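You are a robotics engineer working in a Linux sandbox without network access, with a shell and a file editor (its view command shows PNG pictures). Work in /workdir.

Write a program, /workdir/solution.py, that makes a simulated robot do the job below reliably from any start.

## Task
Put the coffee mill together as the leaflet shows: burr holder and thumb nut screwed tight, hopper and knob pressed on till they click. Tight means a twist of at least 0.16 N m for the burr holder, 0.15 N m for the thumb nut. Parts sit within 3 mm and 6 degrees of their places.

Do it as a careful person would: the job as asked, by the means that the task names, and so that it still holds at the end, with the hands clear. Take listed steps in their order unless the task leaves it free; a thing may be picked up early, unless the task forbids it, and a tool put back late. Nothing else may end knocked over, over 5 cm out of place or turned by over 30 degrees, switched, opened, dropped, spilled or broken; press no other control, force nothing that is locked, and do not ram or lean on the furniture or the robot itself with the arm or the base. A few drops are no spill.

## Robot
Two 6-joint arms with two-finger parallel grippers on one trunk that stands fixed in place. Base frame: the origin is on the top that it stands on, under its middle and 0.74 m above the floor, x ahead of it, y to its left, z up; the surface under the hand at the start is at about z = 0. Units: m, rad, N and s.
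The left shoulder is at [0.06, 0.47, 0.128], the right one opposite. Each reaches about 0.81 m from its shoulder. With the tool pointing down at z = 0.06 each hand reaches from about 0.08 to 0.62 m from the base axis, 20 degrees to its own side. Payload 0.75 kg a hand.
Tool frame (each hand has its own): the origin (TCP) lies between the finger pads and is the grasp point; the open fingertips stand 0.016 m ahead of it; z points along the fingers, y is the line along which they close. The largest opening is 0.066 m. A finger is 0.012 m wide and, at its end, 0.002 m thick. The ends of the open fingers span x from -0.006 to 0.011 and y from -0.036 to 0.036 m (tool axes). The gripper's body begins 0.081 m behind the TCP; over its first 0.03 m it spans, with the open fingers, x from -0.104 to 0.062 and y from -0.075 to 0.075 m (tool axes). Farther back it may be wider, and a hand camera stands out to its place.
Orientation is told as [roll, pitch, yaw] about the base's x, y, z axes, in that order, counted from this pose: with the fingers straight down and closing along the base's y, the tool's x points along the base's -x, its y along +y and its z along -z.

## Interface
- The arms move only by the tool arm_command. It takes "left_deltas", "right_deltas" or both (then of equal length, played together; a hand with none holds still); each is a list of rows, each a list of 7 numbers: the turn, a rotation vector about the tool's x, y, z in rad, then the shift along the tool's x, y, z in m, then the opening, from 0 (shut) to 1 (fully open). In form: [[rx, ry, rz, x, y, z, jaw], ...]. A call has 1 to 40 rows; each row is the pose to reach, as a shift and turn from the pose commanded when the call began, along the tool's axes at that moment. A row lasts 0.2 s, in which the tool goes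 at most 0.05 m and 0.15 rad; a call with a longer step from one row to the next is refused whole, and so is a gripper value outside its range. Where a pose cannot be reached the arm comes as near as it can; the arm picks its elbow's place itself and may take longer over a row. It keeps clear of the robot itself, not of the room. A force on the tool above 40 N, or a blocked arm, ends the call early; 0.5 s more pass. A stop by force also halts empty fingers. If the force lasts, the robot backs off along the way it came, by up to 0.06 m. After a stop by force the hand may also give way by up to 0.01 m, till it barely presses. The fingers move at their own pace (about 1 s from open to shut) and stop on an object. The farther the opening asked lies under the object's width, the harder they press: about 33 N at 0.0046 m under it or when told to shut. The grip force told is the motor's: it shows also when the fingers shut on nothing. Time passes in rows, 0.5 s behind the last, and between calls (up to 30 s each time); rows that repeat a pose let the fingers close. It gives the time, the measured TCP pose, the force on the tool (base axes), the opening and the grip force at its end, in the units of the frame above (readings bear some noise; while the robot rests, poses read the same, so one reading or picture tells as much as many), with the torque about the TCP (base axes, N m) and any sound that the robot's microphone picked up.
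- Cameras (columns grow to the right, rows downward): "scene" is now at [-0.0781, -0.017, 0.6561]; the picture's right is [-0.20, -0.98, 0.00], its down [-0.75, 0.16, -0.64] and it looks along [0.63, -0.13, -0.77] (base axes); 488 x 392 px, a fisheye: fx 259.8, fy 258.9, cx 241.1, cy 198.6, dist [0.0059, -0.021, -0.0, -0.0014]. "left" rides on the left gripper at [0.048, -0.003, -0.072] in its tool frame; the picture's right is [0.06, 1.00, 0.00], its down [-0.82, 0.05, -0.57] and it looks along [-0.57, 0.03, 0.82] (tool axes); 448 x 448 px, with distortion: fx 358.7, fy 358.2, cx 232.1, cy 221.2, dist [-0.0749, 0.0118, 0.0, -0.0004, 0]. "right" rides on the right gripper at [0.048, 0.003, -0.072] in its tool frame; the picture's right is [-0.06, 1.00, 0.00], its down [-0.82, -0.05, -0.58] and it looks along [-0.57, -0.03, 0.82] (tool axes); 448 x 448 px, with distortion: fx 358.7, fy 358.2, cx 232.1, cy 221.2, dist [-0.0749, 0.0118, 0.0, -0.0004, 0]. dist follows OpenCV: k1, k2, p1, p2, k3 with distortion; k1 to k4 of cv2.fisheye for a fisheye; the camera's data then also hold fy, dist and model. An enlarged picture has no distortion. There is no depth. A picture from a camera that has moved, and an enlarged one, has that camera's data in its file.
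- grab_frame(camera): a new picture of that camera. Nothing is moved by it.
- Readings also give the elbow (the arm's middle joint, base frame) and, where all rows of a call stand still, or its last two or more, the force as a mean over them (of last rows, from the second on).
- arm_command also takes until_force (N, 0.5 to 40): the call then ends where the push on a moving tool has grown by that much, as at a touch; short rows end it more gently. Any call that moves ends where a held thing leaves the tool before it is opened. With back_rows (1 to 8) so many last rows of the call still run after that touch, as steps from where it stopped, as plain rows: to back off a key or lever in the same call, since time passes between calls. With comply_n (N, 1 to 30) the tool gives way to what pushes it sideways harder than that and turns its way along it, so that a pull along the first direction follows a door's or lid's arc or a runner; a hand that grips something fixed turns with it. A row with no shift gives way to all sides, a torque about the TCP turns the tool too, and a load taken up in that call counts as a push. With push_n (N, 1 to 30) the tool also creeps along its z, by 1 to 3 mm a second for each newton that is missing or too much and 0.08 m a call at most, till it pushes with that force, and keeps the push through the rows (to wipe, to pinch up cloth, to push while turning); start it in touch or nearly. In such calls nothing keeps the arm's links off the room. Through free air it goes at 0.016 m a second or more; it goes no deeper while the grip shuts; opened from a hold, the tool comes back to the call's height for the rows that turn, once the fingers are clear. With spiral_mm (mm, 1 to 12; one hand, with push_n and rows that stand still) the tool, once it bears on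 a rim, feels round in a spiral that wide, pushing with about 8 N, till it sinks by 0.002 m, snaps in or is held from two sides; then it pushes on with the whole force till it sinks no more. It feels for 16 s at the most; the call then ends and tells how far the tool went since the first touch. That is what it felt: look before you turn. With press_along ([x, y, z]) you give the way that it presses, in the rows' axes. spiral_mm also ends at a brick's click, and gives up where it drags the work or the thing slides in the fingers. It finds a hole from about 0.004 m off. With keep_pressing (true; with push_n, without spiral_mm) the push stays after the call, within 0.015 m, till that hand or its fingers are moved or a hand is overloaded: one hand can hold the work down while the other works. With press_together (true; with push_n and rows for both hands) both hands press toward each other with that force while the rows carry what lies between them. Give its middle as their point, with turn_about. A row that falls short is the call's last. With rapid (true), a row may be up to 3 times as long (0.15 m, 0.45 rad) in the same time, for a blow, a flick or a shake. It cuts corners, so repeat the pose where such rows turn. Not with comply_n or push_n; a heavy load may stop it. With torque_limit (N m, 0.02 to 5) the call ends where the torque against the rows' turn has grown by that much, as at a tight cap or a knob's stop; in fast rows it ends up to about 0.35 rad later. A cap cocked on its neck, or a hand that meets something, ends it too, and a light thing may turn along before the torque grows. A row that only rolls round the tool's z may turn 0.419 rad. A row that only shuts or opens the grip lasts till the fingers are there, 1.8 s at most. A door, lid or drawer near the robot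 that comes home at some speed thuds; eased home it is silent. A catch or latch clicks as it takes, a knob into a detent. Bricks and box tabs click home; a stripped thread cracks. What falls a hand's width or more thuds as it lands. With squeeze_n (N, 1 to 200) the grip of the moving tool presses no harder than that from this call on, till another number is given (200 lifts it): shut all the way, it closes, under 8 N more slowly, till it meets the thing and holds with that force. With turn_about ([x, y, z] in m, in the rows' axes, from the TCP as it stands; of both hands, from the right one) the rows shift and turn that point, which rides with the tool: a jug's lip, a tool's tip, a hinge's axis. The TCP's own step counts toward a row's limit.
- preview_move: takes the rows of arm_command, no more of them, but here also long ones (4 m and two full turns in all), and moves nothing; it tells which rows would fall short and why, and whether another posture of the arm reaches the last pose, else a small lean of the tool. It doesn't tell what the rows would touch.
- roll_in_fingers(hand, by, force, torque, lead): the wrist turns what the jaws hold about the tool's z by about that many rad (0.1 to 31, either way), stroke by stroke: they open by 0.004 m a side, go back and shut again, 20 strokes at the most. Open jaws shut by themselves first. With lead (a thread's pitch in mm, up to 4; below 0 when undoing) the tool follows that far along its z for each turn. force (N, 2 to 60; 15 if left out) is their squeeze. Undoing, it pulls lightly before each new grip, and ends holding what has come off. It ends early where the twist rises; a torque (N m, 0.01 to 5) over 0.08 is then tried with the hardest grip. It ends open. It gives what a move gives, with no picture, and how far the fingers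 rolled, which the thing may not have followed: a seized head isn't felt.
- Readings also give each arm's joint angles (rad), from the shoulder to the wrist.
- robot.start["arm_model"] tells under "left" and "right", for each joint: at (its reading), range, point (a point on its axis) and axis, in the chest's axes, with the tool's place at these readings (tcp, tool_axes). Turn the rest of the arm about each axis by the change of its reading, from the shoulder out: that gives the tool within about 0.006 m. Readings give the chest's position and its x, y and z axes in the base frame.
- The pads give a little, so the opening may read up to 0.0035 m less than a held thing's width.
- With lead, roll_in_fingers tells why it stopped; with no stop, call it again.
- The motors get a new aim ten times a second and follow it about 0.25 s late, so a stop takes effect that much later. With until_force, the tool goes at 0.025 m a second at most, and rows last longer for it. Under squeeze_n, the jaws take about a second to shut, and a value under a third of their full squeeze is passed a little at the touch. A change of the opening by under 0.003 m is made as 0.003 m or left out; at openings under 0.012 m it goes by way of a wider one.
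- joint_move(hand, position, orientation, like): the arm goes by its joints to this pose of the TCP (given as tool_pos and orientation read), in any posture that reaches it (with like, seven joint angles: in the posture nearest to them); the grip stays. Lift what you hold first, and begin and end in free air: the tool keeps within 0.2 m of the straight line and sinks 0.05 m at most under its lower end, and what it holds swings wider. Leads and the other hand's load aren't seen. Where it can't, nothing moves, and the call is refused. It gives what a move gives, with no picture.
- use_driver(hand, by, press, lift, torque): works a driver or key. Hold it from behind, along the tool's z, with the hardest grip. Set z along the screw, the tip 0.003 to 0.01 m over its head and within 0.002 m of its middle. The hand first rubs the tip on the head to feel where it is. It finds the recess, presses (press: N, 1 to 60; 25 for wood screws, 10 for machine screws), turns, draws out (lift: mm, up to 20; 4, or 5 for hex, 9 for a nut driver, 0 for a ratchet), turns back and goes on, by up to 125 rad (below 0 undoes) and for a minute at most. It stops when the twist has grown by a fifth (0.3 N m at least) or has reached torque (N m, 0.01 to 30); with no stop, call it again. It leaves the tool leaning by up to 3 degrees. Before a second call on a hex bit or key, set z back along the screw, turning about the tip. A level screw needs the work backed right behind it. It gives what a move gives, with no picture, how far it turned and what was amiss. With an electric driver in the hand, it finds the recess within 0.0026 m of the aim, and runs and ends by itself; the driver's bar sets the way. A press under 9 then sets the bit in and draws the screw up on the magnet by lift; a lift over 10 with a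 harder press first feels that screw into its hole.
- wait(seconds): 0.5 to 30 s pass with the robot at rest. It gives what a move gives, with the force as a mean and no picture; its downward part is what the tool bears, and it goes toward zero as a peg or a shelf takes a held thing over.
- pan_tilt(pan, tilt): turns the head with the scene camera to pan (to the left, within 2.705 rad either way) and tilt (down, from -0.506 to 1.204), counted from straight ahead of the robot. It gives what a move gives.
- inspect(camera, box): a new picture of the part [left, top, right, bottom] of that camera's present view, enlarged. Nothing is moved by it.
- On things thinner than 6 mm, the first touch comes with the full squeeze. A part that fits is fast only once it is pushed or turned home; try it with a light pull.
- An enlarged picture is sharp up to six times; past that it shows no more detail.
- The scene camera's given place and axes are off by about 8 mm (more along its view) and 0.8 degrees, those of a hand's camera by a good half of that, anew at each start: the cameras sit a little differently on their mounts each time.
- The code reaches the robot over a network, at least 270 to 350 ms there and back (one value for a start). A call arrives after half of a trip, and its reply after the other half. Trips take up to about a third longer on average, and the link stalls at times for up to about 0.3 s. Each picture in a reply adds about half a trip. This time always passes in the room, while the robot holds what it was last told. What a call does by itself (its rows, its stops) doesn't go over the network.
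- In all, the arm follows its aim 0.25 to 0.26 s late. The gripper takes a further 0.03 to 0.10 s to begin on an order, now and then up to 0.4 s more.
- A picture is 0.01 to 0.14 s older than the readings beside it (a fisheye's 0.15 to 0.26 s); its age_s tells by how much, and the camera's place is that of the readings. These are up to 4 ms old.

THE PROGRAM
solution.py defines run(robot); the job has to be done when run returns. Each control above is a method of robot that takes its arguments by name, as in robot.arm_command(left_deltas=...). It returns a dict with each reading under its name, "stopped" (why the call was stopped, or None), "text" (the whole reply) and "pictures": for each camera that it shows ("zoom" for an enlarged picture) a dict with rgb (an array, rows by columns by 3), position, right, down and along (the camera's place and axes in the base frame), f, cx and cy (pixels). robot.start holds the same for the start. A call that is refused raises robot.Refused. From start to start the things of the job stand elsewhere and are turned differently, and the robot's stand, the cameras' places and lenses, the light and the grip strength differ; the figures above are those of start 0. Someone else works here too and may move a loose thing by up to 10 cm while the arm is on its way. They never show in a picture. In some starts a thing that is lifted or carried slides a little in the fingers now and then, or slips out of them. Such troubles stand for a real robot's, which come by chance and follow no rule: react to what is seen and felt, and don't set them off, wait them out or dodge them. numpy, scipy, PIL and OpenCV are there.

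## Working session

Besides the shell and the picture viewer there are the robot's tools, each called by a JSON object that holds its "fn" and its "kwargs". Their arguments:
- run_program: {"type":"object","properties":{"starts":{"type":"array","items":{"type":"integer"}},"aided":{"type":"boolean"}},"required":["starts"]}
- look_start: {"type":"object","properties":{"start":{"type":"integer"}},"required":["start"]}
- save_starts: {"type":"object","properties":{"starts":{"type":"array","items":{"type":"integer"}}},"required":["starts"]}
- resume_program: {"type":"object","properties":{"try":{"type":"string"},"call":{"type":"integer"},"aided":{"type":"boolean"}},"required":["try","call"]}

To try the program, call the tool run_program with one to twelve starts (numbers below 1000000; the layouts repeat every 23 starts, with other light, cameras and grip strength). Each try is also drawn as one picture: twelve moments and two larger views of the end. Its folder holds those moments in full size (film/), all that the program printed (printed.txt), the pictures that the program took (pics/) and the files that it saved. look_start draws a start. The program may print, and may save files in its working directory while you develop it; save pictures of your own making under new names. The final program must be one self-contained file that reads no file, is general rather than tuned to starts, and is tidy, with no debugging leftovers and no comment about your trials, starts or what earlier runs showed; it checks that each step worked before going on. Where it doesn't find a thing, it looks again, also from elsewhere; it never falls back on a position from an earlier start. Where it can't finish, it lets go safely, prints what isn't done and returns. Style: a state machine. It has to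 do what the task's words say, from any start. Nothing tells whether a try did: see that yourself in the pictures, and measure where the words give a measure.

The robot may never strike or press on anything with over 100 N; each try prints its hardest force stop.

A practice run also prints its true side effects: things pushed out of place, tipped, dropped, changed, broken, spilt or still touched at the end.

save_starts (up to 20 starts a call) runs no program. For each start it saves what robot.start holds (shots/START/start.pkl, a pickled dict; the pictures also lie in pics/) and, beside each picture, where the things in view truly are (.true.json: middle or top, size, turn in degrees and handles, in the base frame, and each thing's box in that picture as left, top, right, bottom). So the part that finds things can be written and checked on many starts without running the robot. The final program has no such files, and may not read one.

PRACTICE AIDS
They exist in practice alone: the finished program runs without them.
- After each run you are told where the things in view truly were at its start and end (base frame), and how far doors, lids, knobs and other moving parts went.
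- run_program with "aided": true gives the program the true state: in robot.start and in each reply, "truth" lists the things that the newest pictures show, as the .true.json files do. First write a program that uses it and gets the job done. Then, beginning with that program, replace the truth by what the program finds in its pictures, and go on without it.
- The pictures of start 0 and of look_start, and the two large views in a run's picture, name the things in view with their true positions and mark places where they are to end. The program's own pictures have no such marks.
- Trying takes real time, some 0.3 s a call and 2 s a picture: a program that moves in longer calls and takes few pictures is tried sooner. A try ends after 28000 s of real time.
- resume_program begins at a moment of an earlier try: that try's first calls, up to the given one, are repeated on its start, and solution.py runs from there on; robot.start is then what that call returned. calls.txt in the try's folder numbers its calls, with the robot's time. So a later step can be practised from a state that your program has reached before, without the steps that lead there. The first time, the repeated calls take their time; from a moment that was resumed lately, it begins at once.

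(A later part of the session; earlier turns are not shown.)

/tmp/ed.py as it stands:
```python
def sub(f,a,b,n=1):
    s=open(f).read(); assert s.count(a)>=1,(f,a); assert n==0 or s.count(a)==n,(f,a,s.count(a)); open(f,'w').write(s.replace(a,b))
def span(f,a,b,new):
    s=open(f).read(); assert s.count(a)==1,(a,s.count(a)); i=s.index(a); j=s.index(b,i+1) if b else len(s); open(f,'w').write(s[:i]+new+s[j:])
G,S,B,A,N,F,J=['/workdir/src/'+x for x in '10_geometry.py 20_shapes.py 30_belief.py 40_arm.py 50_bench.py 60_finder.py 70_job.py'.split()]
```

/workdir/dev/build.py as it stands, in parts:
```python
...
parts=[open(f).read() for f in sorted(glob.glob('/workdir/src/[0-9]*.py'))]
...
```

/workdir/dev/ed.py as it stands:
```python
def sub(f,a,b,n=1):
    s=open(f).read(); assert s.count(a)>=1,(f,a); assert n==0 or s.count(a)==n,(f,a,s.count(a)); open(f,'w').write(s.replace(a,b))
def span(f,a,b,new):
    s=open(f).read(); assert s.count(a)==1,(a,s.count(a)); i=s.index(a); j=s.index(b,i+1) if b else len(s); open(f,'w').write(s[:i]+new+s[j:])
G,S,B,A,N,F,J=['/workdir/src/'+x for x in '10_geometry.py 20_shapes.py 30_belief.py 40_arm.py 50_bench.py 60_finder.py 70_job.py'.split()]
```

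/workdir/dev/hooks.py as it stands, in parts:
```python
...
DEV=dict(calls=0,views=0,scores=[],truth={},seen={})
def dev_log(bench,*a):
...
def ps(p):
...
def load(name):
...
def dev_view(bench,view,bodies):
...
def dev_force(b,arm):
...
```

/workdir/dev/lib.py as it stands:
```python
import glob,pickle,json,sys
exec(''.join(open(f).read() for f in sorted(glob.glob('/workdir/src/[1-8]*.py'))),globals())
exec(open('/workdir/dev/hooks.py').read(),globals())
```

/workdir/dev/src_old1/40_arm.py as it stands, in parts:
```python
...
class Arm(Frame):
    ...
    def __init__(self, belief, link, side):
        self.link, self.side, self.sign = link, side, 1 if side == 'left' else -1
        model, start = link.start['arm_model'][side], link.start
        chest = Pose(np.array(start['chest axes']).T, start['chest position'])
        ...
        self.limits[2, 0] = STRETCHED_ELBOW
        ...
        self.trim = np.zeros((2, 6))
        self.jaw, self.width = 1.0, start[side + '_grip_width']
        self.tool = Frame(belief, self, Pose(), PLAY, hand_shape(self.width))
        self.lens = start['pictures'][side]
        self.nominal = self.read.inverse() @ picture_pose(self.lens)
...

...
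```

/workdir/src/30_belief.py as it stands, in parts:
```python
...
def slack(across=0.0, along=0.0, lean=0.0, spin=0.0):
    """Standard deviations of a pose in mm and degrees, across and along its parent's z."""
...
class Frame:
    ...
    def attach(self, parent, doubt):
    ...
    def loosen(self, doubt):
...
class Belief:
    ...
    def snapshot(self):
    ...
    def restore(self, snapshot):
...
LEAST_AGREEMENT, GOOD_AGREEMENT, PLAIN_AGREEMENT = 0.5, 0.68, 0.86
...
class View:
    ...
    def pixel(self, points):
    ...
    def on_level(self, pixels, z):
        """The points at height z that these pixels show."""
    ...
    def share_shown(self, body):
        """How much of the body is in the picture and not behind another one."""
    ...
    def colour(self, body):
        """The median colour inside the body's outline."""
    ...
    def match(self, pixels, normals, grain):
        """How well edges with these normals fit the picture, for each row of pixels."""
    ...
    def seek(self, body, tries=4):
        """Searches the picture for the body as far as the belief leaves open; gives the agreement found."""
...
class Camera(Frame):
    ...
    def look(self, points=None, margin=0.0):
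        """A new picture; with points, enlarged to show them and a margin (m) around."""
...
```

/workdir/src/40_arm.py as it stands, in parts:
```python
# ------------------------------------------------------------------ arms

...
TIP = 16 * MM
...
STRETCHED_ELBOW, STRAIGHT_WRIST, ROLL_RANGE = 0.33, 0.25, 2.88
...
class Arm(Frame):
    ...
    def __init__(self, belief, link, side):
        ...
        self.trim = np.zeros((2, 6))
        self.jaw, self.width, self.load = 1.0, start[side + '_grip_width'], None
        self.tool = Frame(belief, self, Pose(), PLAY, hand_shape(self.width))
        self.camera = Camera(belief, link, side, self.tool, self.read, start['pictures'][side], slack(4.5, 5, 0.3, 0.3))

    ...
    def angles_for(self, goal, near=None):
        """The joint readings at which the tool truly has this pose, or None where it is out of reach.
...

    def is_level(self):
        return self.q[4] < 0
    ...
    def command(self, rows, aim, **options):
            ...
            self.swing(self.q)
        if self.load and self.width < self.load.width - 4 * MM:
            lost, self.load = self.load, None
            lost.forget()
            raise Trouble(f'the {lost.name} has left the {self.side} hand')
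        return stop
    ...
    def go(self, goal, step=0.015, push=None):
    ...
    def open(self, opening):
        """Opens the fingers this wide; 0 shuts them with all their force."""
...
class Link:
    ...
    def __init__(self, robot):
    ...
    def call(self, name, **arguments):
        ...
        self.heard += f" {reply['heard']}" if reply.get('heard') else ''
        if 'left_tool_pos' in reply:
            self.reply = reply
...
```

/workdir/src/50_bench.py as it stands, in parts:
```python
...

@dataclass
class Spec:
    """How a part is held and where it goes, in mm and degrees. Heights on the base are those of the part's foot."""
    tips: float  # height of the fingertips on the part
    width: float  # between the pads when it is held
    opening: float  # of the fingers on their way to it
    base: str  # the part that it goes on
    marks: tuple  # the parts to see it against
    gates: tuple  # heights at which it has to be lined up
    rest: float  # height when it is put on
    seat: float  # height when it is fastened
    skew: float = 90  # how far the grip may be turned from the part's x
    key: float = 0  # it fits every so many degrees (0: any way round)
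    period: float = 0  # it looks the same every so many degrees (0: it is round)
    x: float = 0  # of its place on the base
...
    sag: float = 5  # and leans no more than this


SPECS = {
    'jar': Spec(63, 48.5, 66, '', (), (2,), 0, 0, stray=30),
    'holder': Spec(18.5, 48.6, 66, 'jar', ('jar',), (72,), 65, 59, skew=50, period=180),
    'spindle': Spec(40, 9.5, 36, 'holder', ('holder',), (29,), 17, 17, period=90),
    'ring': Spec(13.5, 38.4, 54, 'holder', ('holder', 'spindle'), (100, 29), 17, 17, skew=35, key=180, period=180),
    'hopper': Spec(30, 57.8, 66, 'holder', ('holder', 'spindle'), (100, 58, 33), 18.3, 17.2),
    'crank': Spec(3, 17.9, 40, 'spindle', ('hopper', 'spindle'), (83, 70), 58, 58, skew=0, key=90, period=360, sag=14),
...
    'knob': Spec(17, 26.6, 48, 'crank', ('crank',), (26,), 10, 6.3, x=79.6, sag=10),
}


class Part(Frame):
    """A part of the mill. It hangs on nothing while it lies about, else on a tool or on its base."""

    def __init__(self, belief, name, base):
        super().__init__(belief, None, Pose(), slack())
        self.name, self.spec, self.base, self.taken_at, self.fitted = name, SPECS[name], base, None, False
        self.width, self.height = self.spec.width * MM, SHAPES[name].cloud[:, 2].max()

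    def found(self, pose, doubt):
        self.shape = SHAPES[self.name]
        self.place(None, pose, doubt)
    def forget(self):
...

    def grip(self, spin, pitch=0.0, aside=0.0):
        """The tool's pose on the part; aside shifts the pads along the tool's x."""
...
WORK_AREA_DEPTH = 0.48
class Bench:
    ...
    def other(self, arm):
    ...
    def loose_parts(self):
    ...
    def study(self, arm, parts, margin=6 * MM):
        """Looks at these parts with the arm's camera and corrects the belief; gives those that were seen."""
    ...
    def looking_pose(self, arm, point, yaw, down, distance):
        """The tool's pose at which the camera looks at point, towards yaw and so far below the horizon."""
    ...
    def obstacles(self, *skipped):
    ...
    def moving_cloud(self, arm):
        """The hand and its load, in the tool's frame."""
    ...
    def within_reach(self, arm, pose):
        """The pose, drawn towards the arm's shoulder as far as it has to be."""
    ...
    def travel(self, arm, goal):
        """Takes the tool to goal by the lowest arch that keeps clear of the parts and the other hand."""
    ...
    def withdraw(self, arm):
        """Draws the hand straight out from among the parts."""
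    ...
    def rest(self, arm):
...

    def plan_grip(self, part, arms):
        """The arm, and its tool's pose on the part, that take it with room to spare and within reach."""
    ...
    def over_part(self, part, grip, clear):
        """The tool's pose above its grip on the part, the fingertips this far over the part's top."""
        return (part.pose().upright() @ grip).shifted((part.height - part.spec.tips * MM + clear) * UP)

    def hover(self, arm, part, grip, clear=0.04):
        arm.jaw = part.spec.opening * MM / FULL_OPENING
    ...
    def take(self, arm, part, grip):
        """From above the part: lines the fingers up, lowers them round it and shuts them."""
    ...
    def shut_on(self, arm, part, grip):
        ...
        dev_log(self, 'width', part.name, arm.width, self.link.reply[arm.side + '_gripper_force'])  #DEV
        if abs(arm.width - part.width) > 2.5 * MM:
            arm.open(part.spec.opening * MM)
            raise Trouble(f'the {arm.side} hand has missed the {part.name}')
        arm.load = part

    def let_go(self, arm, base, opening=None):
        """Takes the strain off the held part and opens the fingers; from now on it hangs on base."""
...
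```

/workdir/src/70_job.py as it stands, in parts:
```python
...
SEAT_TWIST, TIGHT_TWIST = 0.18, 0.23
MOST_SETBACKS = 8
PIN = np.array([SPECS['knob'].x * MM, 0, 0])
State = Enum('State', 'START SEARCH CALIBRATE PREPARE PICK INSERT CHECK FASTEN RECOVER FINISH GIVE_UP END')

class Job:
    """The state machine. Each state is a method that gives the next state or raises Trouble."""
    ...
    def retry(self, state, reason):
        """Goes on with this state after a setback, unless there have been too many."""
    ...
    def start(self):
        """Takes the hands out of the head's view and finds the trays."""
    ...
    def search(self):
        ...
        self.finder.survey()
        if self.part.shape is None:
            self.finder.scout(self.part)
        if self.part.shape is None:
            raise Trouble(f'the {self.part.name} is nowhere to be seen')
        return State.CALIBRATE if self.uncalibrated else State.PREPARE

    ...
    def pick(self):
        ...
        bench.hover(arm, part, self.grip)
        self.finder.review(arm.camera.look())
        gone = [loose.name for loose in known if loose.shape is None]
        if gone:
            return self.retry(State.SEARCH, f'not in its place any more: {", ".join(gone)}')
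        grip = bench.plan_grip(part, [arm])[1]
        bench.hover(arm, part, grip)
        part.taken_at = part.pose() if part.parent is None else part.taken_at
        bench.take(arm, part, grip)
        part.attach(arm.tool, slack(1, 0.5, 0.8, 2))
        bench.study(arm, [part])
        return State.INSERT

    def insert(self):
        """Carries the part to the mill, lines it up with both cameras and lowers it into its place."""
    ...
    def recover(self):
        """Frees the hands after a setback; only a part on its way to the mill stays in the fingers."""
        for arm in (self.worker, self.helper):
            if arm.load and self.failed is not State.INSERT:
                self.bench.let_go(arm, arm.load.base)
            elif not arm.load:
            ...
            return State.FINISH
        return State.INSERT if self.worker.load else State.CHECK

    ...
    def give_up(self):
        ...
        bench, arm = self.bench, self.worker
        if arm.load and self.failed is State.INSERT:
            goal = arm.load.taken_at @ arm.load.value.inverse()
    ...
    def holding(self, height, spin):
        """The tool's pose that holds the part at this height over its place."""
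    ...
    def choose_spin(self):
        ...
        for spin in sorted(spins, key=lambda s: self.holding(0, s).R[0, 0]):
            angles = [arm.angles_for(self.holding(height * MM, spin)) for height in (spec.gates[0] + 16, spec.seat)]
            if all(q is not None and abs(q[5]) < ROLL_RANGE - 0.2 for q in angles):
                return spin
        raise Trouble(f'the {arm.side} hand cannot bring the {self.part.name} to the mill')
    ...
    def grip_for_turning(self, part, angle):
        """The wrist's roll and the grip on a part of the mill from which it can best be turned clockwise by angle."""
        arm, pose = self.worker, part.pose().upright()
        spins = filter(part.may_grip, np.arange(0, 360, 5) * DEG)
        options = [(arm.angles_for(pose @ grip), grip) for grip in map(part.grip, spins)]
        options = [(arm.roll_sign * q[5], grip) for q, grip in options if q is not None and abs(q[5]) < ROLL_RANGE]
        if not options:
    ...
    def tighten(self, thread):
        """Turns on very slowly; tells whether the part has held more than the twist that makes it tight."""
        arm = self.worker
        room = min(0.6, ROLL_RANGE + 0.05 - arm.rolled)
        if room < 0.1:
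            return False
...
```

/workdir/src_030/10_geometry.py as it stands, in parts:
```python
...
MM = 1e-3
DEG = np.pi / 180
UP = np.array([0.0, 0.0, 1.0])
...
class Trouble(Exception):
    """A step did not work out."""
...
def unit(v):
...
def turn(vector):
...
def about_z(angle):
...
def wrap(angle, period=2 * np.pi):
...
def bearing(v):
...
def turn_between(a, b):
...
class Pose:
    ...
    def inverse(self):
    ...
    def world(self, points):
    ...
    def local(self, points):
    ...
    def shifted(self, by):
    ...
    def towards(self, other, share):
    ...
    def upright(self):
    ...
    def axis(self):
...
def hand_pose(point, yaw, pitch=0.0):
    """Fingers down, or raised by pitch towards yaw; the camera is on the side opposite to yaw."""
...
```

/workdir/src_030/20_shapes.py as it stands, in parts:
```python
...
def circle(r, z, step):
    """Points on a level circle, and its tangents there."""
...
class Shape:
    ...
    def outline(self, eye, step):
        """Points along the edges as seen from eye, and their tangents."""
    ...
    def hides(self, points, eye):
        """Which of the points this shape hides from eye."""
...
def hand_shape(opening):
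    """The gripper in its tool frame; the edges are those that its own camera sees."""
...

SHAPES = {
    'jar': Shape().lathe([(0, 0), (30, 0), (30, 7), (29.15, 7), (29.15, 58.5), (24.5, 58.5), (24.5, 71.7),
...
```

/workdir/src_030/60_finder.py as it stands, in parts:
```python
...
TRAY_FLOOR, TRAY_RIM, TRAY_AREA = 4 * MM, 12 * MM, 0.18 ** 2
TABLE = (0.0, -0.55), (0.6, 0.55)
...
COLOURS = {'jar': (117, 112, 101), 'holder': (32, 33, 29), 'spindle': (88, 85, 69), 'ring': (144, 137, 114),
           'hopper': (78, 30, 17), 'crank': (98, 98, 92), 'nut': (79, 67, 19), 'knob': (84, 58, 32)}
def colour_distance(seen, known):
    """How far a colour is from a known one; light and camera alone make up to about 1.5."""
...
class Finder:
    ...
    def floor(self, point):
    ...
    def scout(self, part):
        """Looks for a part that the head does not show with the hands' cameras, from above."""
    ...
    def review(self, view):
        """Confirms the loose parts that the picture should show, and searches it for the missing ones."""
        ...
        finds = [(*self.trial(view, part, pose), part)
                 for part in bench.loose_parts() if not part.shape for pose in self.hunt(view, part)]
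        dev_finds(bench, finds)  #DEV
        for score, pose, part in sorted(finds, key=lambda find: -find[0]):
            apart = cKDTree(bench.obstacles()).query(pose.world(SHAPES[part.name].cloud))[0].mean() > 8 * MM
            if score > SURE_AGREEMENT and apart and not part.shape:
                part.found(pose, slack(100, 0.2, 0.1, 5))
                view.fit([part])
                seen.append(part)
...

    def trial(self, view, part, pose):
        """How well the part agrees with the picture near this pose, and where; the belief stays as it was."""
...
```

View /tmp/m.png

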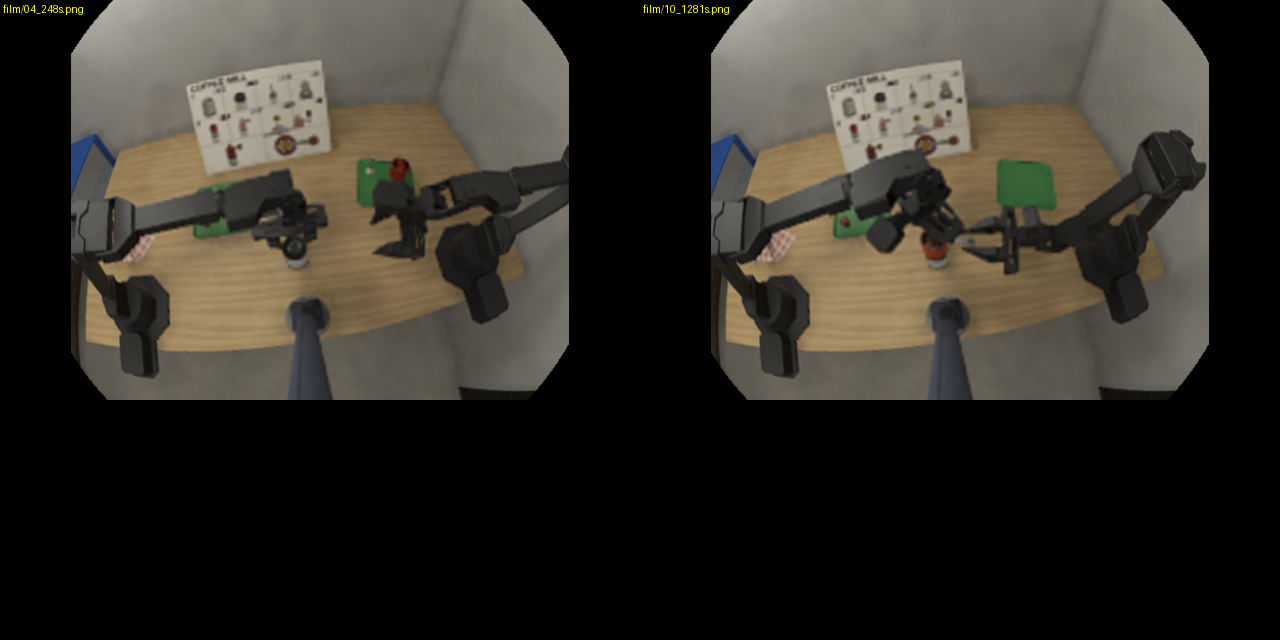

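```bash
cd /workdir; python3 - <<'E'
exec(open('dev/ed.py').read())
# --- arm
sub(A,"""    def is_level(self):""","""    def reaches(self, *goals, roll=ROLL_RANGE):
        return all(q is not None and abs(q[5]) < roll for q in map(self.angles_for, goals))

    def is_level(self):""")
sub(A,"""        self.jaw, self.width, self.load = 1.0, start[side + '_grip_width'], None
""","""        self.jaw, self.width = 1.0, start[side + '_grip_width']
        self.load, self.load_width = None, 0.0
""")
sub(A,"""        if self.load and self.width < self.load.width - 4 * MM:
            lost, self.load = self.load, None
            lost.forget()
""","""        if self.load and self.width < max(self.load_width - 10 * MM, 0.5 * self.load_width):
            lost, self.load, self.load.upset = self.load, None, True
            lost.forget()
""")
# --- specs
span(N,"@dataclass\nclass Spec:","class Part(Frame):",'''@dataclass
class Spec:
    """How a part is held and where it goes, in mm and degrees. Heights on the base are those of the part's foot."""
    tips: float  # height of the fingertips on the part
    width: float  # between the pads when it is held
    opening: float  # of the fingers on their way to it
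    base: str  # the part that it goes on
    marks: tuple  # the parts to see it against
    gates: tuple  # heights at which it has to be lined up
    rest: float  # height when it is put on
    seat: float  # height when it is fastened
    skew: float = 90  # how far the grip may be turned from the part's x
    key: float = 0  # it fits every so many degrees (0: any way round)
    period: float = 0  # it looks the same every so many degrees (0: it is round)
    x: float = 0  # of its place on the base
    stray: float = 7  # put on, it lies no farther than this from its place
    sag: float = 5  # and leans no more than this


SPECS = {
    'jar': Spec(63, 48.5, 66, '', (), (2,), 0, 0, stray=30),
    'holder': Spec(18.5, 48.6, 66, 'jar', ('jar',), (72,), 65, 59, skew=50, period=180),
    'spindle': Spec(40, 9.5, 36, 'holder', ('holder',), (29,), 17, 17, period=90),
    'ring': Spec(13.5, 38.4, 54, 'holder', ('holder', 'spindle'), (100, 29), 17, 17, skew=35, key=180, period=180),
    'hopper': Spec(30, 57.8, 66, 'holder', ('holder', 'spindle'), (100, 58, 33), 18.3, 17.2),
    'crank': Spec(3, 17.9, 40, 'spindle', ('hopper', 'spindle'), (83, 70), 58, 58, skew=0, key=90, period=360, sag=14),
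    'nut': Spec(3.5, 22.6, 38, 'spindle', ('hopper', 'crank', 'spindle'), (83,), 76, 70, sag=15),
    'knob': Spec(17, 26.6, 48, 'crank', ('crank',), (26,), 10, 6.3, x=79.6, sag=10),
}


@dataclass
class Fall:
    """How a part that has fallen over lies and is gripped, in mm and degrees."""
    waist: tuple  # the point between the pads
    lies: tuple = ((90, 0, 0), (180, 0, 0))  # its turns out of the upright
    rising: tuple = (2, 1)  # of these axes, the first that lies level is the next to be raised


FALLS = {
    'jar': Fall((0, 0, 30)),
    'holder': Fall((0, 0, 9)),
    'spindle': Fall((0, 0, 26), ((97, 0, 0),)),
    'ring': Fall((0, 0, 11)),
    'hopper': Fall((0, 0, 25)),
    'crank': Fall((35, 0, 3), ((90, 0, 0), (-90, 0, 0), (0, 189, 0), (0, -90, 0)), (0, 2)),
    'nut': Fall((0, 0, 7)),
    'knob': Fall((0, 0, 21), ((79, 0, 0), (180, 0, 0))),
}
TIP_FROM, TIP_TO = -38 * DEG, 52 * DEG


''')
span(N,"    def __init__(self, belief, name, base):","    def found(self",'''    def __init__(self, belief, name, base):
        super().__init__(belief, None, Pose(), slack())
        self.name, self.spec, self.fall, self.base = name, SPECS[name], FALLS[name], base
        self.width, self.height = self.spec.width * MM, SHAPES[name].cloud[:, 2].max()
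        self.taken_at, self.fitted, self.upset = None, False, False

''')
span(N,"    def grip(self, spin, pitch=0.0, aside=0.0):","# ----------------------------------------------------",'''    def fallen(self):
        return self.pose().lean > 45 * DEG

    def stance(self):
        """The level frame in which grips are given; on a fallen part, its x shows the end to be raised."""
        pose = self.pose()
        if not self.fallen():
            return pose.upright()
        waist = pose.world(np.multiply(self.fall.waist, MM))
        rising = next(pose.R[:, k] for k in self.fall.rising if abs(pose.R[2, k]) < 0.7)
        return Pose(about_z(bearing(rising)), (*waist[:2], max(waist[2], self.cloud()[:, 2].min() + 9 * MM)))

    def grip(self, spin, pitch=0.0, aside=0.0):
        """The tool's pose on the part; aside shifts the pads along the tool's x."""
        height = 0 if self.fallen() else self.spec.tips + 4 + 5 * np.sin(pitch)
        return hand_pose(height * MM * UP, spin, pitch) @ Pose(p=(-aside, 0, 4 * MM - TIP))

    def spins(self, step):
        """The turns of the hand at which it can grip the part."""
        round_and_upside_down = self.name != 'crank' and self.pose().lean > 135 * DEG
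        skew = 90 if round_and_upside_down else 0 if self.fallen() else self.spec.skew
        return [spin * DEG for spin in range(0, 360, step) if abs(wrap(spin, 180)) <= skew]


''')
span(N,"    def plan_grip(self, part, arms):","    def hover(self",'''    def yard(self, arm, part):
        """A place and heading on the bare table at which the arm has room to tip a fallen part up."""
        others, options = cKDTree(self.obstacles(part, *(arm.tool for arm in self.arms))), []
        for x, y, yaw in product((0.1, 0.14), (0.17, 0.23), np.arange(0, 360, 30) * DEG):
            poses = [hand_pose((x, y * arm.sign, z), yaw + spin, pitch) for z in (0.02, 0.1)
                     for spin, pitch in ((np.pi, 0), (-0.3, TIP_FROM), (0.3, TIP_FROM), (0, TIP_TO))]
            if arm.reaches(*poses):
                gap = min(others.query(pose.world(OPEN_HAND.cloud[::4]))[0].min() for pose in poses)
                options.append((gap, Pose(about_z(yaw), (x, y * arm.sign, 0))))
        return max(options, key=lambda option: option[0])[1]

    def grips(self, arm, part):
        """The grips to choose from, each with its cost. A fallen part is taken aslant only where it can be tipped."""
        if not part.fallen():
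            return [(part.grip(spin, pitch * DEG, 2 * MM), pitch / 12) for spin in part.spins(15) for pitch in (0, 15, 30)]
        in_yard = self.yard(arm, part).inverse() @ part.stance()
        aslant = [spin for spin in part.spins(15) if abs(wrap(in_yard.yaw + spin)) < 0.3
                  and np.linalg.norm(in_yard.p[:2]) < 0.04 and (spin == 0 or len(part.spins(15)) > 2)]
        return ([(part.grip(spin, TIP_FROM, 3 * MM), 0) for spin in aslant]
                + [(part.grip(spin, 0, 3 * MM), 10) for spin in part.spins(15)])

    def plan_grip(self, part, arms):
        """The arm, and its tool's pose on the part, that take it with room to spare and within reach."""
        stance, cloud = part.stance(), hand_shape(part.spec.opening * MM).cloud
        others, options = cKDTree(self.obstacles(part, *(arm.tool for arm in self.arms))), []
        for arm in arms:
            out = (stance.p - arm.shoulder) * [1, 1, 0]
            for grip, cost in self.grips(arm, part):
                tool, above = stance @ grip, self.over_part(part, grip, 10 * MM)
                gap = min(others.query(pose.world(cloud), distance_upper_bound=0.02)[0].min()
                          for pose in (tool, tool.towards(above, 0.5)))
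                cost += (max(0, 15 * MM - gap) / (4 * MM)) ** 2 + np.linalg.norm(out) / 0.08
                cost += max(0, tool.world(cloud)[:, 0].max() - WORK_AREA_DEPTH) / 0.02
                cost += 0.3 * abs(wrap(tool.yaw + np.pi - bearing(out)))
                if gap > 4.5 * MM:
                    options.append((cost, arm, grip, (tool, above.shifted(8 * MM * unit(out)))))
        for _, arm, grip, poses in sorted(options, key=lambda option: option[0]):
            if arm.reaches(*poses):
                return arm, grip
        raise Trouble(f'no hand can take the {part.name}')

    def over_part(self, part, grip, clear):
        """The tool's pose above its grip on the part, the fingertips this far over the part's top."""
        tool = part.stance() @ grip
        return tool.shifted((part.cloud()[:, 2].max() + clear - tool.world(OPEN_HAND.cloud)[:, 2].min()) * UP)

''')
sub(N,"part.pose().upright() @ grip","part.stance() @ grip",0)
sub(N,"""        if abs(arm.width - part.width) > 2.5 * MM:
""","""        if arm.width < 3 * MM or not part.fallen() and abs(arm.width - part.width) > 2.5 * MM:
""")
sub(N,"        arm.load = part\n","        arm.load, arm.load_width = part, arm.width\n")
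sub(S,"""SHAPES = {""","""OPEN_HAND = hand_shape(66 * MM)
SHAPES = {""")
# --- finder
sub(F,"""                part.found(pose, slack(100, 0.2, 0.1, 5))
""","""                part.found(pose, slack(100, 0.2, 0.1, 5) if pose.lean < 45 * DEG else slack(100, 1, 2, 5))
""")
sub(F,"""                 for part in bench.loose_parts() if not part.shape for pose in self.hunt(view, part)]
""","""                 for part in bench.loose_parts() if not part.shape
                 for lie in ((0, 0, 0), *part.fall.lies * part.upset) for pose in self.hunt(view, part, lie)]
""")
span(F,"    def trial(self, view, part, pose):",None,'''    def resting(self, part, pose):
        """The pose, at the height at which the part touches the table or a tray."""
        cloud = pose.world(SHAPES[part.name].cloud)
        return pose.shifted((self.floor(cloud.mean(0)) - cloud[:, 2].min()) * UP)

    def trial(self, view, part, pose):
        """How well the part agrees with the picture near this pose, and where; the belief stays as it was."""
        before = self.belief.snapshot()
        self.belief.cov *= 0
        part.found(pose, slack(4, 1, 0.3, 5))
        score, fitted = view.seek(part, tries=2) if view.share_shown(part) > 0.8 else 0.0, part.pose()
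        if score > LEAST_AGREEMENT:
            score -= 0.1 * max(0, colour_distance(view.colour(part), COLOURS[part.name]) - 1.5)
            score -= 0.15 * (part.name in ('nut', 'knob'))  # so few edges are easily mistaken
        part.forget()
        self.belief.restore(before)
        return score, self.resting(part, Pose(turn_between(fitted.R @ pose.R[2], UP) @ fitted.R, fitted.p))

    def hunt(self, view, part, lie):
        """The few poses on the table at which the edges of the part, lying this way, fit the picture best."""
        shape, grain, finds = SHAPES[part.name], cv2.GaussianBlur(view.grain, (0, 0), 1.5), []
        lying = turn(np.multiply(lie, DEG))
        cloud = shape.cloud @ lying.T
        foot = np.r_[cloud.mean(0)[:2], cloud[:, 2].min()]
        is_round = part.spec.period < 360 and abs(lying[2, 2]) > 0.99
        for us, vs in product(*(np.array_split(np.arange(0, size, 4.0), 4) for size in view.size)):
            places = view.on_level(np.array(list(product(us, vs))), TRAY_FLOOR / 2)
            places = places[np.all((places[:, :2] > TABLE[0]) & (places[:, :2] < TABLE[1]), axis=1)]
            for yaw in range(0, 360, 360 if is_round else 8) if len(places) else ():
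                turned = Pose(about_z(yaw * DEG)) @ Pose(lying, -foot)
                pose = turned.shifted(places.mean(0))
                eye = pose.local(view.pose().p)
                points, tangents = shape.outline(eye, 4 * MM)
                keep = np.flatnonzero(~shape.hides(points, eye))
                keep = keep[::len(keep) // 50 + 1]
                pixels = view.pixel((places[:, None] + turned.world(points[keep])).reshape(-1, 3))
                normals = view.normals(pose, points[keep], tangents[keep])[1]
                scores = view.match(pixels.reshape(len(places), -1, 2), normals, grain)
                finds.append((scores.max(), turned.shifted(places[scores.argmax()])))
        poses = []
        for _, pose in sorted(finds, key=lambda find: -find[0]):
            if len(poses) < 3 and all(np.linalg.norm(pose.p - other.p) > 8 * MM for other in poses):
                poses.append(pose)
        return [self.resting(part, pose) for pose in poses]


''')
# --- job
sub(J,"MOST_SETBACKS = 8","MOST_SETBACKS = 12")
sub(J,"PICK INSERT CHECK FASTEN RECOVER FINISH GIVE_UP END')","PICK RIGHT INSERT CHECK FASTEN RECOVER FINISH GIVE_UP END')\nCARRYING = State.RIGHT, State.INSERT")
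sub(J,"""        if self.part.shape is None:
            self.finder.scout(self.part)
        if self.part.shape is None:
            raise""","""        if self.part.shape is None:
            self.finder.scout(self.part)
        if self.part.shape is None:
            self.part.upset = True
            raise""")
sub(J,"""        self.finder.review(arm.camera.look())
        gone""","""        if part.upset and part.parent is None:
            part.forget()
        self.finder.review(arm.camera.look())
        gone""")
sub(J,"""        grip = bench.plan_grip(part, [arm])[1]
        bench.hover(arm, part, grip)
        part.taken_at = part.pose() if part.parent is None else part.taken_at
        bench.take(arm, part, grip)
        part.attach(arm.tool, slack(1, 0.5, 0.8, 2))
        bench.study(arm, [part])
        return State.INSERT
""",'''        self.grip = bench.plan_grip(part, [arm])[1]
        bench.hover(arm, part, self.grip)
        part.taken_at = part.pose() if part.parent is None else part.taken_at
        bench.take(arm, part, self.grip)
        part.attach(arm.tool, slack(1, 0.5, 0.8, 2))
        bench.study(arm, [part])
        return State.RIGHT if part.fallen() else State.INSERT

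    def right(self):
        """Lays a fallen part ready in the yard or, if it has been taken aslant there, tips it up a quarter turn."""
        bench, arm, part = self.bench, self.worker, self.part
        yard, aslant = bench.yard(arm, part), self.grip.axis[2] > -0.9
        tool = yard @ (hand_pose((0, 0, 0), 0, TIP_TO) if aslant else hand_pose((0, 0, 0), np.pi * (self.grip.R[0, 0] > 0)))

        def over_table(clear):
            return tool.shifted((clear - tool.world(bench.moving_cloud(arm))[:, 2].min()) * UP)

        arm.go(bench.within_reach(arm, arm.tool.pose().shifted(0.03 * UP)), step=0.01, push=0)
        bench.travel(arm, over_table(0.03))
        part.loosen(slack(2, 2, 4, 4))
        bench.study(arm, [part])
        arm.go(over_table(6 * MM))
        arm.go(over_table(-1 * MM), step=0.003, push=0)
        dev_log(bench, 'set down', ps(part.pose()), dev_force(bench, arm))  #DEV
        bench.let_go(arm, None)
        bench.withdraw(arm)
        bench.rest(arm)
        part.forget()
        return self.retry(State.SEARCH, f'the {part.name} had fallen over')
''')
sub(J,"""            if arm.load and self.failed is not State.INSERT:
                self.bench.let_go(arm, arm.load.base)""","""            if arm.load and self.failed not in CARRYING:
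                self.bench.let_go(arm, arm.load.base)""")
sub(J,"only a part on its way to the mill stays in the fingers","only a part that is being carried stays in the fingers")
sub(J,"return State.INSERT if self.worker.load else State.CHECK","return self.failed if self.worker.load else State.CHECK")
sub(J,"if arm.load and self.failed is State.INSERT:","if arm.load and self.failed in CARRYING:")
sub(J,"""            angles = [arm.angles_for(self.holding(height * MM, spin)) for height in (spec.gates[0] + 16, spec.seat)]
            if all(q is not None and abs(q[5]) < ROLL_RANGE - 0.2 for q in angles):
""","""            if arm.reaches(*(self.holding(z * MM, spin) for z in (spec.gates[0] + 16, spec.seat)), roll=ROLL_RANGE - 0.2):
""")
sub(J,"""        arm, pose = self.worker, part.pose().upright()
        spins = filter(part.may_grip, np.arange(0, 360, 5) * DEG)
        options = [(arm.angles_for(pose @ grip), grip) for grip in map(part.grip, spins)]
""","""        arm = self.worker
        options = [(arm.angles_for(part.stance() @ grip), grip) for grip in map(part.grip, part.spins(5))]
""")
E
cat > dev/x_tumble.py <<'E'
# turns parts over with the program's own tipping primitive, taking pictures
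PLAN={0:['holder','spindle'],1:['ring','hopper'],2:['nut','jar'],3:['knob','crank']}
_stance,_fallen,_spins=Part.stance,Part.fallen,Part.spins
def x_tip(job,part,sign,axis,aslant,spin_ok=False):
    b=job.bench
    def stance(self):
        if self is not part: return _stance(self)
        pose=self.pose(); w=pose.world(np.multiply(self.fall.waist,MM))
        return Pose(about_z(bearing(sign*pose.R[:,axis])),(*w[:2],max(w[2],self.cloud()[:,2].min()+9*MM)))
    Part.stance=stance; Part.fallen=lambda self: self is part or _fallen(self)
    Part.spins=lambda self,step: [s*DEG for s in range(0,360,step) if spin_ok or s%180==0]
    job.to_do.remove(part); job.to_do.insert(0,part)
    job.worker,job.grip=b.plan_grip(part,b.arms); job.helper=b.other(job.worker); arm=job.worker
    b.hover(arm,part,job.grip); b.study(arm,[part],0.03)
    b.take(arm,part,job.grip); part.attach(arm.tool,slack(1,.5,.8,2)); b.study(arm,[part])
    job.state=State.RIGHT; job.right(); job.setbacks=0
    Part.stance,Part.fallen,Part.spins=_stance,_fallen,_spins
    pose=part.pose(); ups=[turn(np.multiply(l,DEG))[2] for l in ((0,0,0),*part.fall.lies,(0,180,0))]
    up=pose.R[2]
    if part.name!='crank' and abs(up[2])<0.7: up=np.r_[unit(up[:2])*np.sqrt(1-ups[1][2]**2),ups[1][2]]
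    else: up=max(ups,key=lambda u:u@up)
    mid=pose.world(np.multiply(part.fall.waist,MM)); R=turn_between(pose.R@up,UP)@pose.R
    part.found(job.finder.resting(part,Pose(R,mid-R@np.multiply(part.fall.waist,MM))),slack(5,1,1,6))
    v=job.finder.head.look(part.pose().p+circle(0.14,0.02,0.05)[0]); dev_view(b,v,[part])
    for aside in (60,0):
        p=part.cloud().mean(0); b.travel(arm,b.looking_pose(arm,p,bearing(p-arm.shoulder)+aside*DEG,55*DEG,0.18))
        b.study(arm,[part],0.02)
    dev_log(b,'RESULT',part.name,ps(part.pose()),DEV['truth'].get(part.name))
    b.rest(arm)
def run(robot):
    DEV['robot']=robot; job=Job(robot)
    DEV['stop']=lambda j: j.state is State.PREPARE
    try: job.run()
    except StopIteration: pass
    DEV['stop']=None
    jar=job.parts['jar'].pose().p
    import json
    k=int(np.argmin([np.linalg.norm(np.array([t for t in json.load(open(glob.glob(f'/workdir/shots/{n}/pics/*scene*.true.json')[0])) if t['name']=='coffee mill jar'][0]['centre'][:2])-jar[:2]) for n in range(4)]))
    for name in PLAN[k]:
        part=job.parts[name]
        try:
            first=(1,0) if name=='crank' else (1,1)
            rnd=name not in('crank','ring','holder')
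            x_tip(job,part,*first,False,rnd); x_tip(job,part,*first,True,rnd)
            if name!='spindle': x_tip(job,part,-1,2,True)
        except Trouble as t:
            dev_log(job.bench,'XTROUBLE',t); Part.stance,Part.fallen,Part.spins=_stance,_fallen,_spins
            for a in job.bench.arms:
                if a.load: job.bench.let_go(a,None)
                a.open(0.066); job.bench.withdraw(a); job.bench.rest(a)
    job.to_do[:]=[p for p in job.parts.values()]
    for n in PLAN[k]: job.parts[n].forget(); job.parts[n].upset=True
    job.state=State.SEARCH; DEV['stop']=lambda j: True
    job.run()
E
sed -i 's/^    job.run()$/    try: job.run()\n    except StopIteration: pass/' dev/x_tumble.py
python3 dev/build.py dev/x_tumble.py; python3 -c "
import json,glob
d=json.load(open(glob.glob('/workdir/shots/0/pics/*scene*.true.json')[0])); print(type(d))"
cat > dev/t_plan.py <<'E'
exec(open('/workdir/dev/lib.py').read())
for r in ('030_start36','030_start26','030_start40'):
    job,_=load(sorted(glob.glob(f'runs/{r}/cp_*PREPARE_jar.pkl'))[0]); b=job.bench
    for p in b.parts.values(): p.fall=FALLS[p.name]; p.upset=False
    for p in b.parts.values():
        t=time.time(); a,g=b.plan_grip(p,b.arms); print(p.name,a.side,ps(g),round(time.time()-t,1))
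    for a in b.arms:
        t=time.time(); print(ps(b.yard(a,b.parts['nut'])),time.time()-t)
E
python3 dev/t_plan.py
```

```text
1995 lines
<class 'dict'>
jar right [1.0, 1.7, 79.0] lean [0.0, 0.0] yaw -120.0 0.1
holder left [1.4, 1.4, 34.5] lean [0.0, 0.0] yaw -135.0 0.1
spindle right [1.9, -0.5, 56.0] lean [0.0, 0.0] yaw 165.0 0.1
ring left [1.9, 0.5, 29.5] lean [0.0, 0.0] yaw -165.0 0.1
hopper right [1.7, 1.0, 46.0] lean [0.0, 0.0] yaw -150.0 0.1
crank right [-2.0, 0.0, 19.0] lean [0.0, 0.0] yaw -0.0 0.0
nut left [1.4, -1.4, 19.5] lean [0.0, 0.0] yaw 135.0 0.2
knob left [1.4, -1.4, 33.0] lean [0.0, 0.0] yaw 135.0 0.1
[100.0, 230.0, 0.0] lean [0.0, 0.0] yaw -120.0 0.6224727630615234
[100.0, -170.0, 0.0] lean [0.0, 0.0] yaw 60.0 0.5674004554748535
jar right [1.0, 1.7, 79.0] lean [0.0, 0.0] yaw -120.0 0.1
holder left [-1.4, -1.4, 34.5] lean [0.0, 0.0] yaw 45.0 0.1
spindle right [1.4, 1.4, 56.0] lean [0.0, 0.0] yaw -135.0 0.1
ring left [1.9, 0.5, 29.5] lean [0.0, 0.0] yaw -165.0 0.1
hopper right [1.7, 1.0, 46.0] lean [0.0, 0.0] yaw -150.0 0.1
crank right [-2.0, 0.0, 19.0] lean [0.0, 0.0] yaw -0.0 0.0
nut left [1.4, -1.4, 19.5] lean [0.0, 0.0] yaw 135.0 0.2
knob left [1.4, -1.4, 33.0] lean [0.0, 0.0] yaw 135.0 0.1
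[100.0, 230.0, 0.0] lean [0.0, 0.0] yaw 60.0 0.6074581146240234
[100.0, -170.0, 0.0] lean [0.0, 0.0] yaw 60.0 0.6168875694274902
jar right [1.4, 1.4, 79.0] lean [0.0, 0.0] yaw -135.0 0.1
holder left [-1.9, 0.5, 34.5] lean [0.0, 0.0] yaw -15.0 0.1
spindle right [1.0, 1.7, 56.0] lean [0.0, 0.0] yaw -120.0 0.1
ring left [1.7, 1.0, 29.5] lean [0.0, 0.0] yaw -150.0 0.1
hopper right [1.7, -1.0, 46.0] lean [0.0, 0.0] yaw 150.0 0.1
crank right [-2.0, 0.0, 19.0] lean [0.0, 0.0] yaw -0.0 0.0
nut left [1.4, -1.4, 19.5] lean [0.0, 0.0] yaw 135.0 0.2
knob left [1.4, -1.4, 33.0] lean [0.0, 0.0] yaw 135.0 0.1
[100.0, 230.0, 0.0] lean [0.0, 0.0] yaw -120.0 0.5340795516967773
[100.0, -170.0, 0.0] lean [0.0, 0.0] yaw 60.0 0.5931212902069092
```

```bash
cd /workdir; python3 - <<'E'
exec(open('dev/ed.py').read())
sub(A,"""            lost, self.load, self.load.upset = self.load, None, True
            lost.forget()
""","""            lost, self.load = self.load, None
            lost.upset = True
            lost.forget()
""")
import json,glob
d=json.load(open(glob.glob('/workdir/shots/0/pics/*scene*.true.json')[0])); print(d.keys())
sub('dev/x_tumble.py',"""    jar=job.parts['jar'].pose().p
    import json
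    k=int(np.argmin([np.linalg.norm(np.array([t for t in json.load(open(glob.glob(f'/workdir/shots/{n}/pics/*scene*.true.json')[0])) if t['name']=='coffee mill jar'][0]['centre'][:2])-jar[:2]) for n in range(4)]))
""","""    k=int(np.argmin([np.linalg.norm(np.subtract(robot.start['left_tool_pos'],p)) for p in STARTS]))
""")
import pickle
P=[list(map(float,pickle.load(open(f'shots/{k}/start.pkl','rb'))['left_tool_pos'])) for k in range(4)]
sub('dev/x_tumble.py',"PLAN={",f"STARTS={P}\nPLAN={{"); print(P)
E
python3 dev/build.py dev/x_tumble.py
```

```text
dict_keys(['time_s', 'things'])
[[0.3399, 0.0998, 0.2317], [0.3966, 0.4703, 0.2793], [0.3254, 0.1414, 0.2818], [0.4315, 0.3855, 0.2333]]
1995 lines
```

{"fn": "run_program", "kwargs": {"starts": [0,1,2,3], "aided": true}}

```text
start 0: the program ran to its end; ended at 251 s after 88 calls; force stops 0; side effects: none; picture: runs/034_start0/film.png
truly, at the start (base frame, m): coffee mill jar middle [0.342, -0.188, 0.036], turned 24.0 degrees; mill spindle middle [0.369, -0.361, 0.045], turned 81.0 degrees; ring burr middle [0.379, 0.129, 0.015], turned 122.0 degrees; mill crank middle [0.275, -0.397, 0.017], turned -95.0 degrees; burr holder middle [0.296, 0.041, 0.019], turned 92.0 degrees; mill hopper middle [0.352, -0.449, 0.029], turned 81.0 degrees; thumb nut middle [0.386, 0.042, 0.013], turned 92.0 degrees; crank knob middle [0.289, 0.131, 0.021], turned 92.0 degrees; dish tray middle [0.336, 0.085, 0.006], turned -88.0 degrees; leaflet middle [0.59, -0.186, 0.133], turned -80.0 degrees; dish tray middle [0.317, -0.403, 0.006], turned -99.0 degrees; checked tea towel middle [0.309, 0.495, 0.021], its own corners [[0.298, 0.499, 0.001], [0.382, 0.561, 0.001], [0.266, 0.584, 0.001], [0.289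, 0.328, 0.001]], 29% lying open
truly, at the end (base frame, m): coffee mill jar middle [0.342, -0.188, 0.036], turned 24.0 degrees; mill spindle middle [0.112, -0.167, 0.008], turned -58.0 degrees; ring burr middle [0.379, 0.129, 0.015], turned 122.0 degrees; mill crank middle [0.275, -0.397, 0.017], turned -95.0 degrees; burr holder middle [0.322, 0.055, 0.019], turned 92.0 degrees; mill hopper middle [0.352, -0.449, 0.029], turned 81.0 degrees; thumb nut middle [0.386, 0.042, 0.013], turned 92.0 degrees; crank knob middle [0.289, 0.131, 0.021], turned 92.0 degrees; dish tray middle [0.317, -0.403, 0.006], turned -99.0 degrees; checked tea towel middle [0.309, 0.495, 0.021], its own corners [[0.298, 0.499, 0.001], [0.382, 0.561, 0.001], [0.266, 0.584, 0.001], [0.289, 0.328, 0.001]], 29% lying open; leaflet middle [0.59, -0.186, 0.133], turned -80.0 degrees; dish tray middle [0.336, 0.085, 0.006], turned -88.0 degrees
right: the spindle had fallen over
right: the spindle had fallen over

start 1: the program ran to its end; ended at 245 s after 86 calls; force stops 0; side effects: none; picture: runs/034_start1/film.png
truly, at the start (base frame, m): coffee mill jar middle [0.334, -0.287, 0.036], turned 151.0 degrees; mill spindle middle [0.359, -0.43, 0.045], turned 104.0 degrees; ring burr middle [0.382, 0.025, 0.015], turned 110.0 degrees; mill crank middle [0.287, -0.5, 0.017], turned -72.0 degrees; burr holder middle [0.282, -0.043, 0.019], turned 80.0 degrees; mill hopper middle [0.378, -0.518, 0.029], turned 104.0 degrees; thumb nut middle [0.371, -0.061, 0.013], turned 80.0 degrees; crank knob middle [0.294, 0.046, 0.021], turned 80.0 degrees; checked tea towel middle [0.309, 0.395, 0.021], its own corners [[0.298, 0.399, 0.001], [0.382, 0.461, 0.001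], [0.266, 0.484, 0.001], [0.289, 0.228, 0.001]], 29% lying open; dish tray middle [0.327, -0.489, 0.006], turned -76.0 degrees; leaflet middle [0.579, -0.344, 0.133], turned -92.0 degrees; dish tray middle [0.331, -0.008, 0.006], turned -100.0 degrees
truly, at the end (base frame, m): coffee mill jar middle [0.334, -0.287, 0.036], turned 151.0 degrees; mill spindle middle [0.359, -0.43, 0.045], turned 104.0 degrees; ring burr middle [0.133, 0.173, 0.011], turned 142.0 degrees; mill crank middle [0.287, -0.5, 0.017], turned -72.0 degrees; burr holder middle [0.282, -0.043, 0.019], turned 80.0 degrees; mill hopper middle [0.095, -0.226, 0.025], turned 89.0 degrees; thumb nut middle [0.371, -0.061, 0.013], turned 80.0 degrees; crank knob middle [0.294, 0.046, 0.021], turned 80.0 degrees; checked tea towel middle [0.309, 0.395, 0.021], its own corners [[0.298, 0.399, 0.001], [0.382, 0.461, 0.001], [0.266, 0.484, 0.001], [0.289, 0.228, 0.001]], 29% lying open; leaflet middle [0.579, -0.344, 0.133], turned -92.0 degrees; dish tray middle [0.327, -0.489, 0.006], turned -76.0 degrees; dish tray middle [0.331, -0.009, 0.006], turned -100.0 degrees
right: the ring had fallen over
right: the hopper had fallen over

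start 2: the program ran to its end; ended at 447 s after 160 calls; force stops 0; side effects: none; picture: runs/034_start2/film.png
truly, at the start (base frame, m): coffee mill jar middle [0.295, -0.132, 0.036], turned 67.0 degrees; mill spindle middle [0.403, -0.272, 0.045], turned 73.0 degrees; ring burr middle [0.372, 0.181, 0.015], turned 142.0 degrees; mill crank middle [0.305, -0.294, 0.017], turned -103.0 degrees; burr holder middle [0.323, 0.071, 0.019], turned 112.0 degrees; mill hopper middle [0.373, -0.357, 0.029], turned 73.0 degrees; thumb nut middle [0.407, 0.102, 0.013], turned 112.0 degrees; crank knob middle [0.286, 0.153, 0.021], turned 112.0 degrees; dish tray middle [0.346, 0.125, 0.006], turned -68.0 degrees; dish tray middle [0.345, -0.306, 0.006], turned -107.0 degrees; leaflet middle [0.592, -0.2, 0.133], turned -86.0 degrees
truly, at the end (base frame, m): 
right: the nut had fallen over
right: the nut had fallen over
right: the jar had fallen over
right: the jar had fallen over
right: the jar had fallen over

start 3: the program crashed; ended at 186 s after 71 calls; force stops 0; side effects: none; picture: runs/034_start3/film.png
truly, at the start (base frame, m): coffee mill jar middle [0.296, -0.022, 0.036], turned 143.0 degrees; mill spindle middle [0.377, -0.165, 0.045], turned 84.0 degrees; ring burr middle [0.376, 0.209, 0.015], turned 117.0 degrees; mill crank middle [0.286, -0.207, 0.017], turned -92.0 degrees; burr holder middle [0.285, 0.129, 0.019], turned 87.0 degrees; mill hopper middle [0.366, -0.254, 0.029], turned 84.0 degrees; thumb nut middle [0.375, 0.122, 0.013], turned 87.0 degrees; crank knob middle [0.286, 0.219, 0.021], turned 87.0 degrees; dish tray middle [0.328, -0.211, 0.006], turned -96.0 degrees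; checked tea towel middle [0.309, 0.595, 0.021], its own corners [[0.298, 0.599, 0.001], [0.382, 0.661, 0.001], [0.266, 0.684, 0.001], [0.289, 0.428, 0.001]], 29% lying open; leaflet middle [0.559, 0.021, 0.133], turned -96.0 degrees; dish tray middle [0.329, 0.169, 0.006], turned -93.0 degrees
truly, at the end (base frame, m): coffee mill jar middle [0.296, -0.022, 0.036], turned 143.0 degrees; mill spindle middle [0.377, -0.165, 0.045], turned 84.0 degrees; ring burr middle [0.376, 0.209, 0.015], turned 117.0 degrees; mill crank middle [0.286, -0.207, 0.017], turned -92.0 degrees; burr holder middle [0.285, 0.129, 0.019], turned 87.0 degrees; mill hopper middle [0.366, -0.254, 0.029], turned 84.0 degrees; thumb nut middle [0.375, 0.122, 0.013], turned 87.0 degrees; crank knob middle [0.109, 0.246, 0.013], turned -6.0 degrees; dish tray middle [0.329, 0.169, 0.006], turned -93.0 degrees; dish tray middle [0.328, -0.211, 0.006], turned -96.0 degrees; checked tea towel middle [0.309, 0.595, 0.021], its own corners [[0.298, 0.599, 0.001], [0.382, 0.661, 0.001], [0.266, 0.684, 0.001], [0.289, 0.428, 0.001]], 29% lying open; leaflet middle [0.559, 0.021, 0.133], turned -96.0 degrees
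right: the knob had fallen over
Traceback (most recent call last):
  File "solution.py", line 1984, in run
    x_tip(job,part,*first,False,rnd); x_tip(job,part,*first,True,rnd)
                                      ~~~~~^^^^^^^^^^^^^^^^^^^^^^^^^^
  File "solution.py", line 1958, in x_tip
    job.state=State.RIGHT; job.right(); job.setbacks=0
                           ~~~~~~~~~^^
  File "solution.py", line 1551, in right
    bench.rest(arm)
    ~~~~~~~~~~^^^^^
  File "solution.py", line 1158, in rest
    self.move(arm, hand_pose((0.32, 0.3 * arm.sign, 0.25), -0.6 * arm.sign))
    ~~~~~~~~~^^^^^^^^^^^^^^^^^^^^^^^^^^^^^^^^^^^^^^^^^^^^^^^^^^^^^^^^^^^^^^^
  File "solution.py", line 1155, in move
    self.travel(arm, goal)
    ~~~~~~~~~~~^^^^^^^^^^^
  File "solution.py", line 1132, in travel
    raise Trouble(f'the {arm.side} hand has no free way to {np.round(goal.p, 3)}')
<run_path>.Trouble: the left hand has no free way to [0.32 0.3  0.25]

During handling of the above exception, another exception occurred:

Traceback (most recent call last):
  File "solution.py", line 1990, in run
    a.open(0.066); job.bench.withdraw(a); job.bench.rest(a)
                                          ~~~~~~~~~~~~~~^^^
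  File "solution.py", line 1158, in rest
    self.move(arm, hand_pose((0.32, 0.3 * arm.sign, 0.25), -0.6 * arm.sign))
    ~~~~~~~~~^^^^^^^^^^^^^^^^^^^^^^^^^^^^^^^^^^^^^^^^^^^^^^^^^^^^^^^^^^^^^^^
  File "solution.py", line 1155, in move
    self.travel(arm, goal)
    ~~~~~~~~~~~^^^^^^^^^^^
  File "solution.py", line 1132, in travel
    raise Trouble(f'the {arm.side} hand has no free way to {np.round(goal.p, 3)}')
<run_path>.Trouble: the left hand has no free way to [0.32 0.3  0.25]
```

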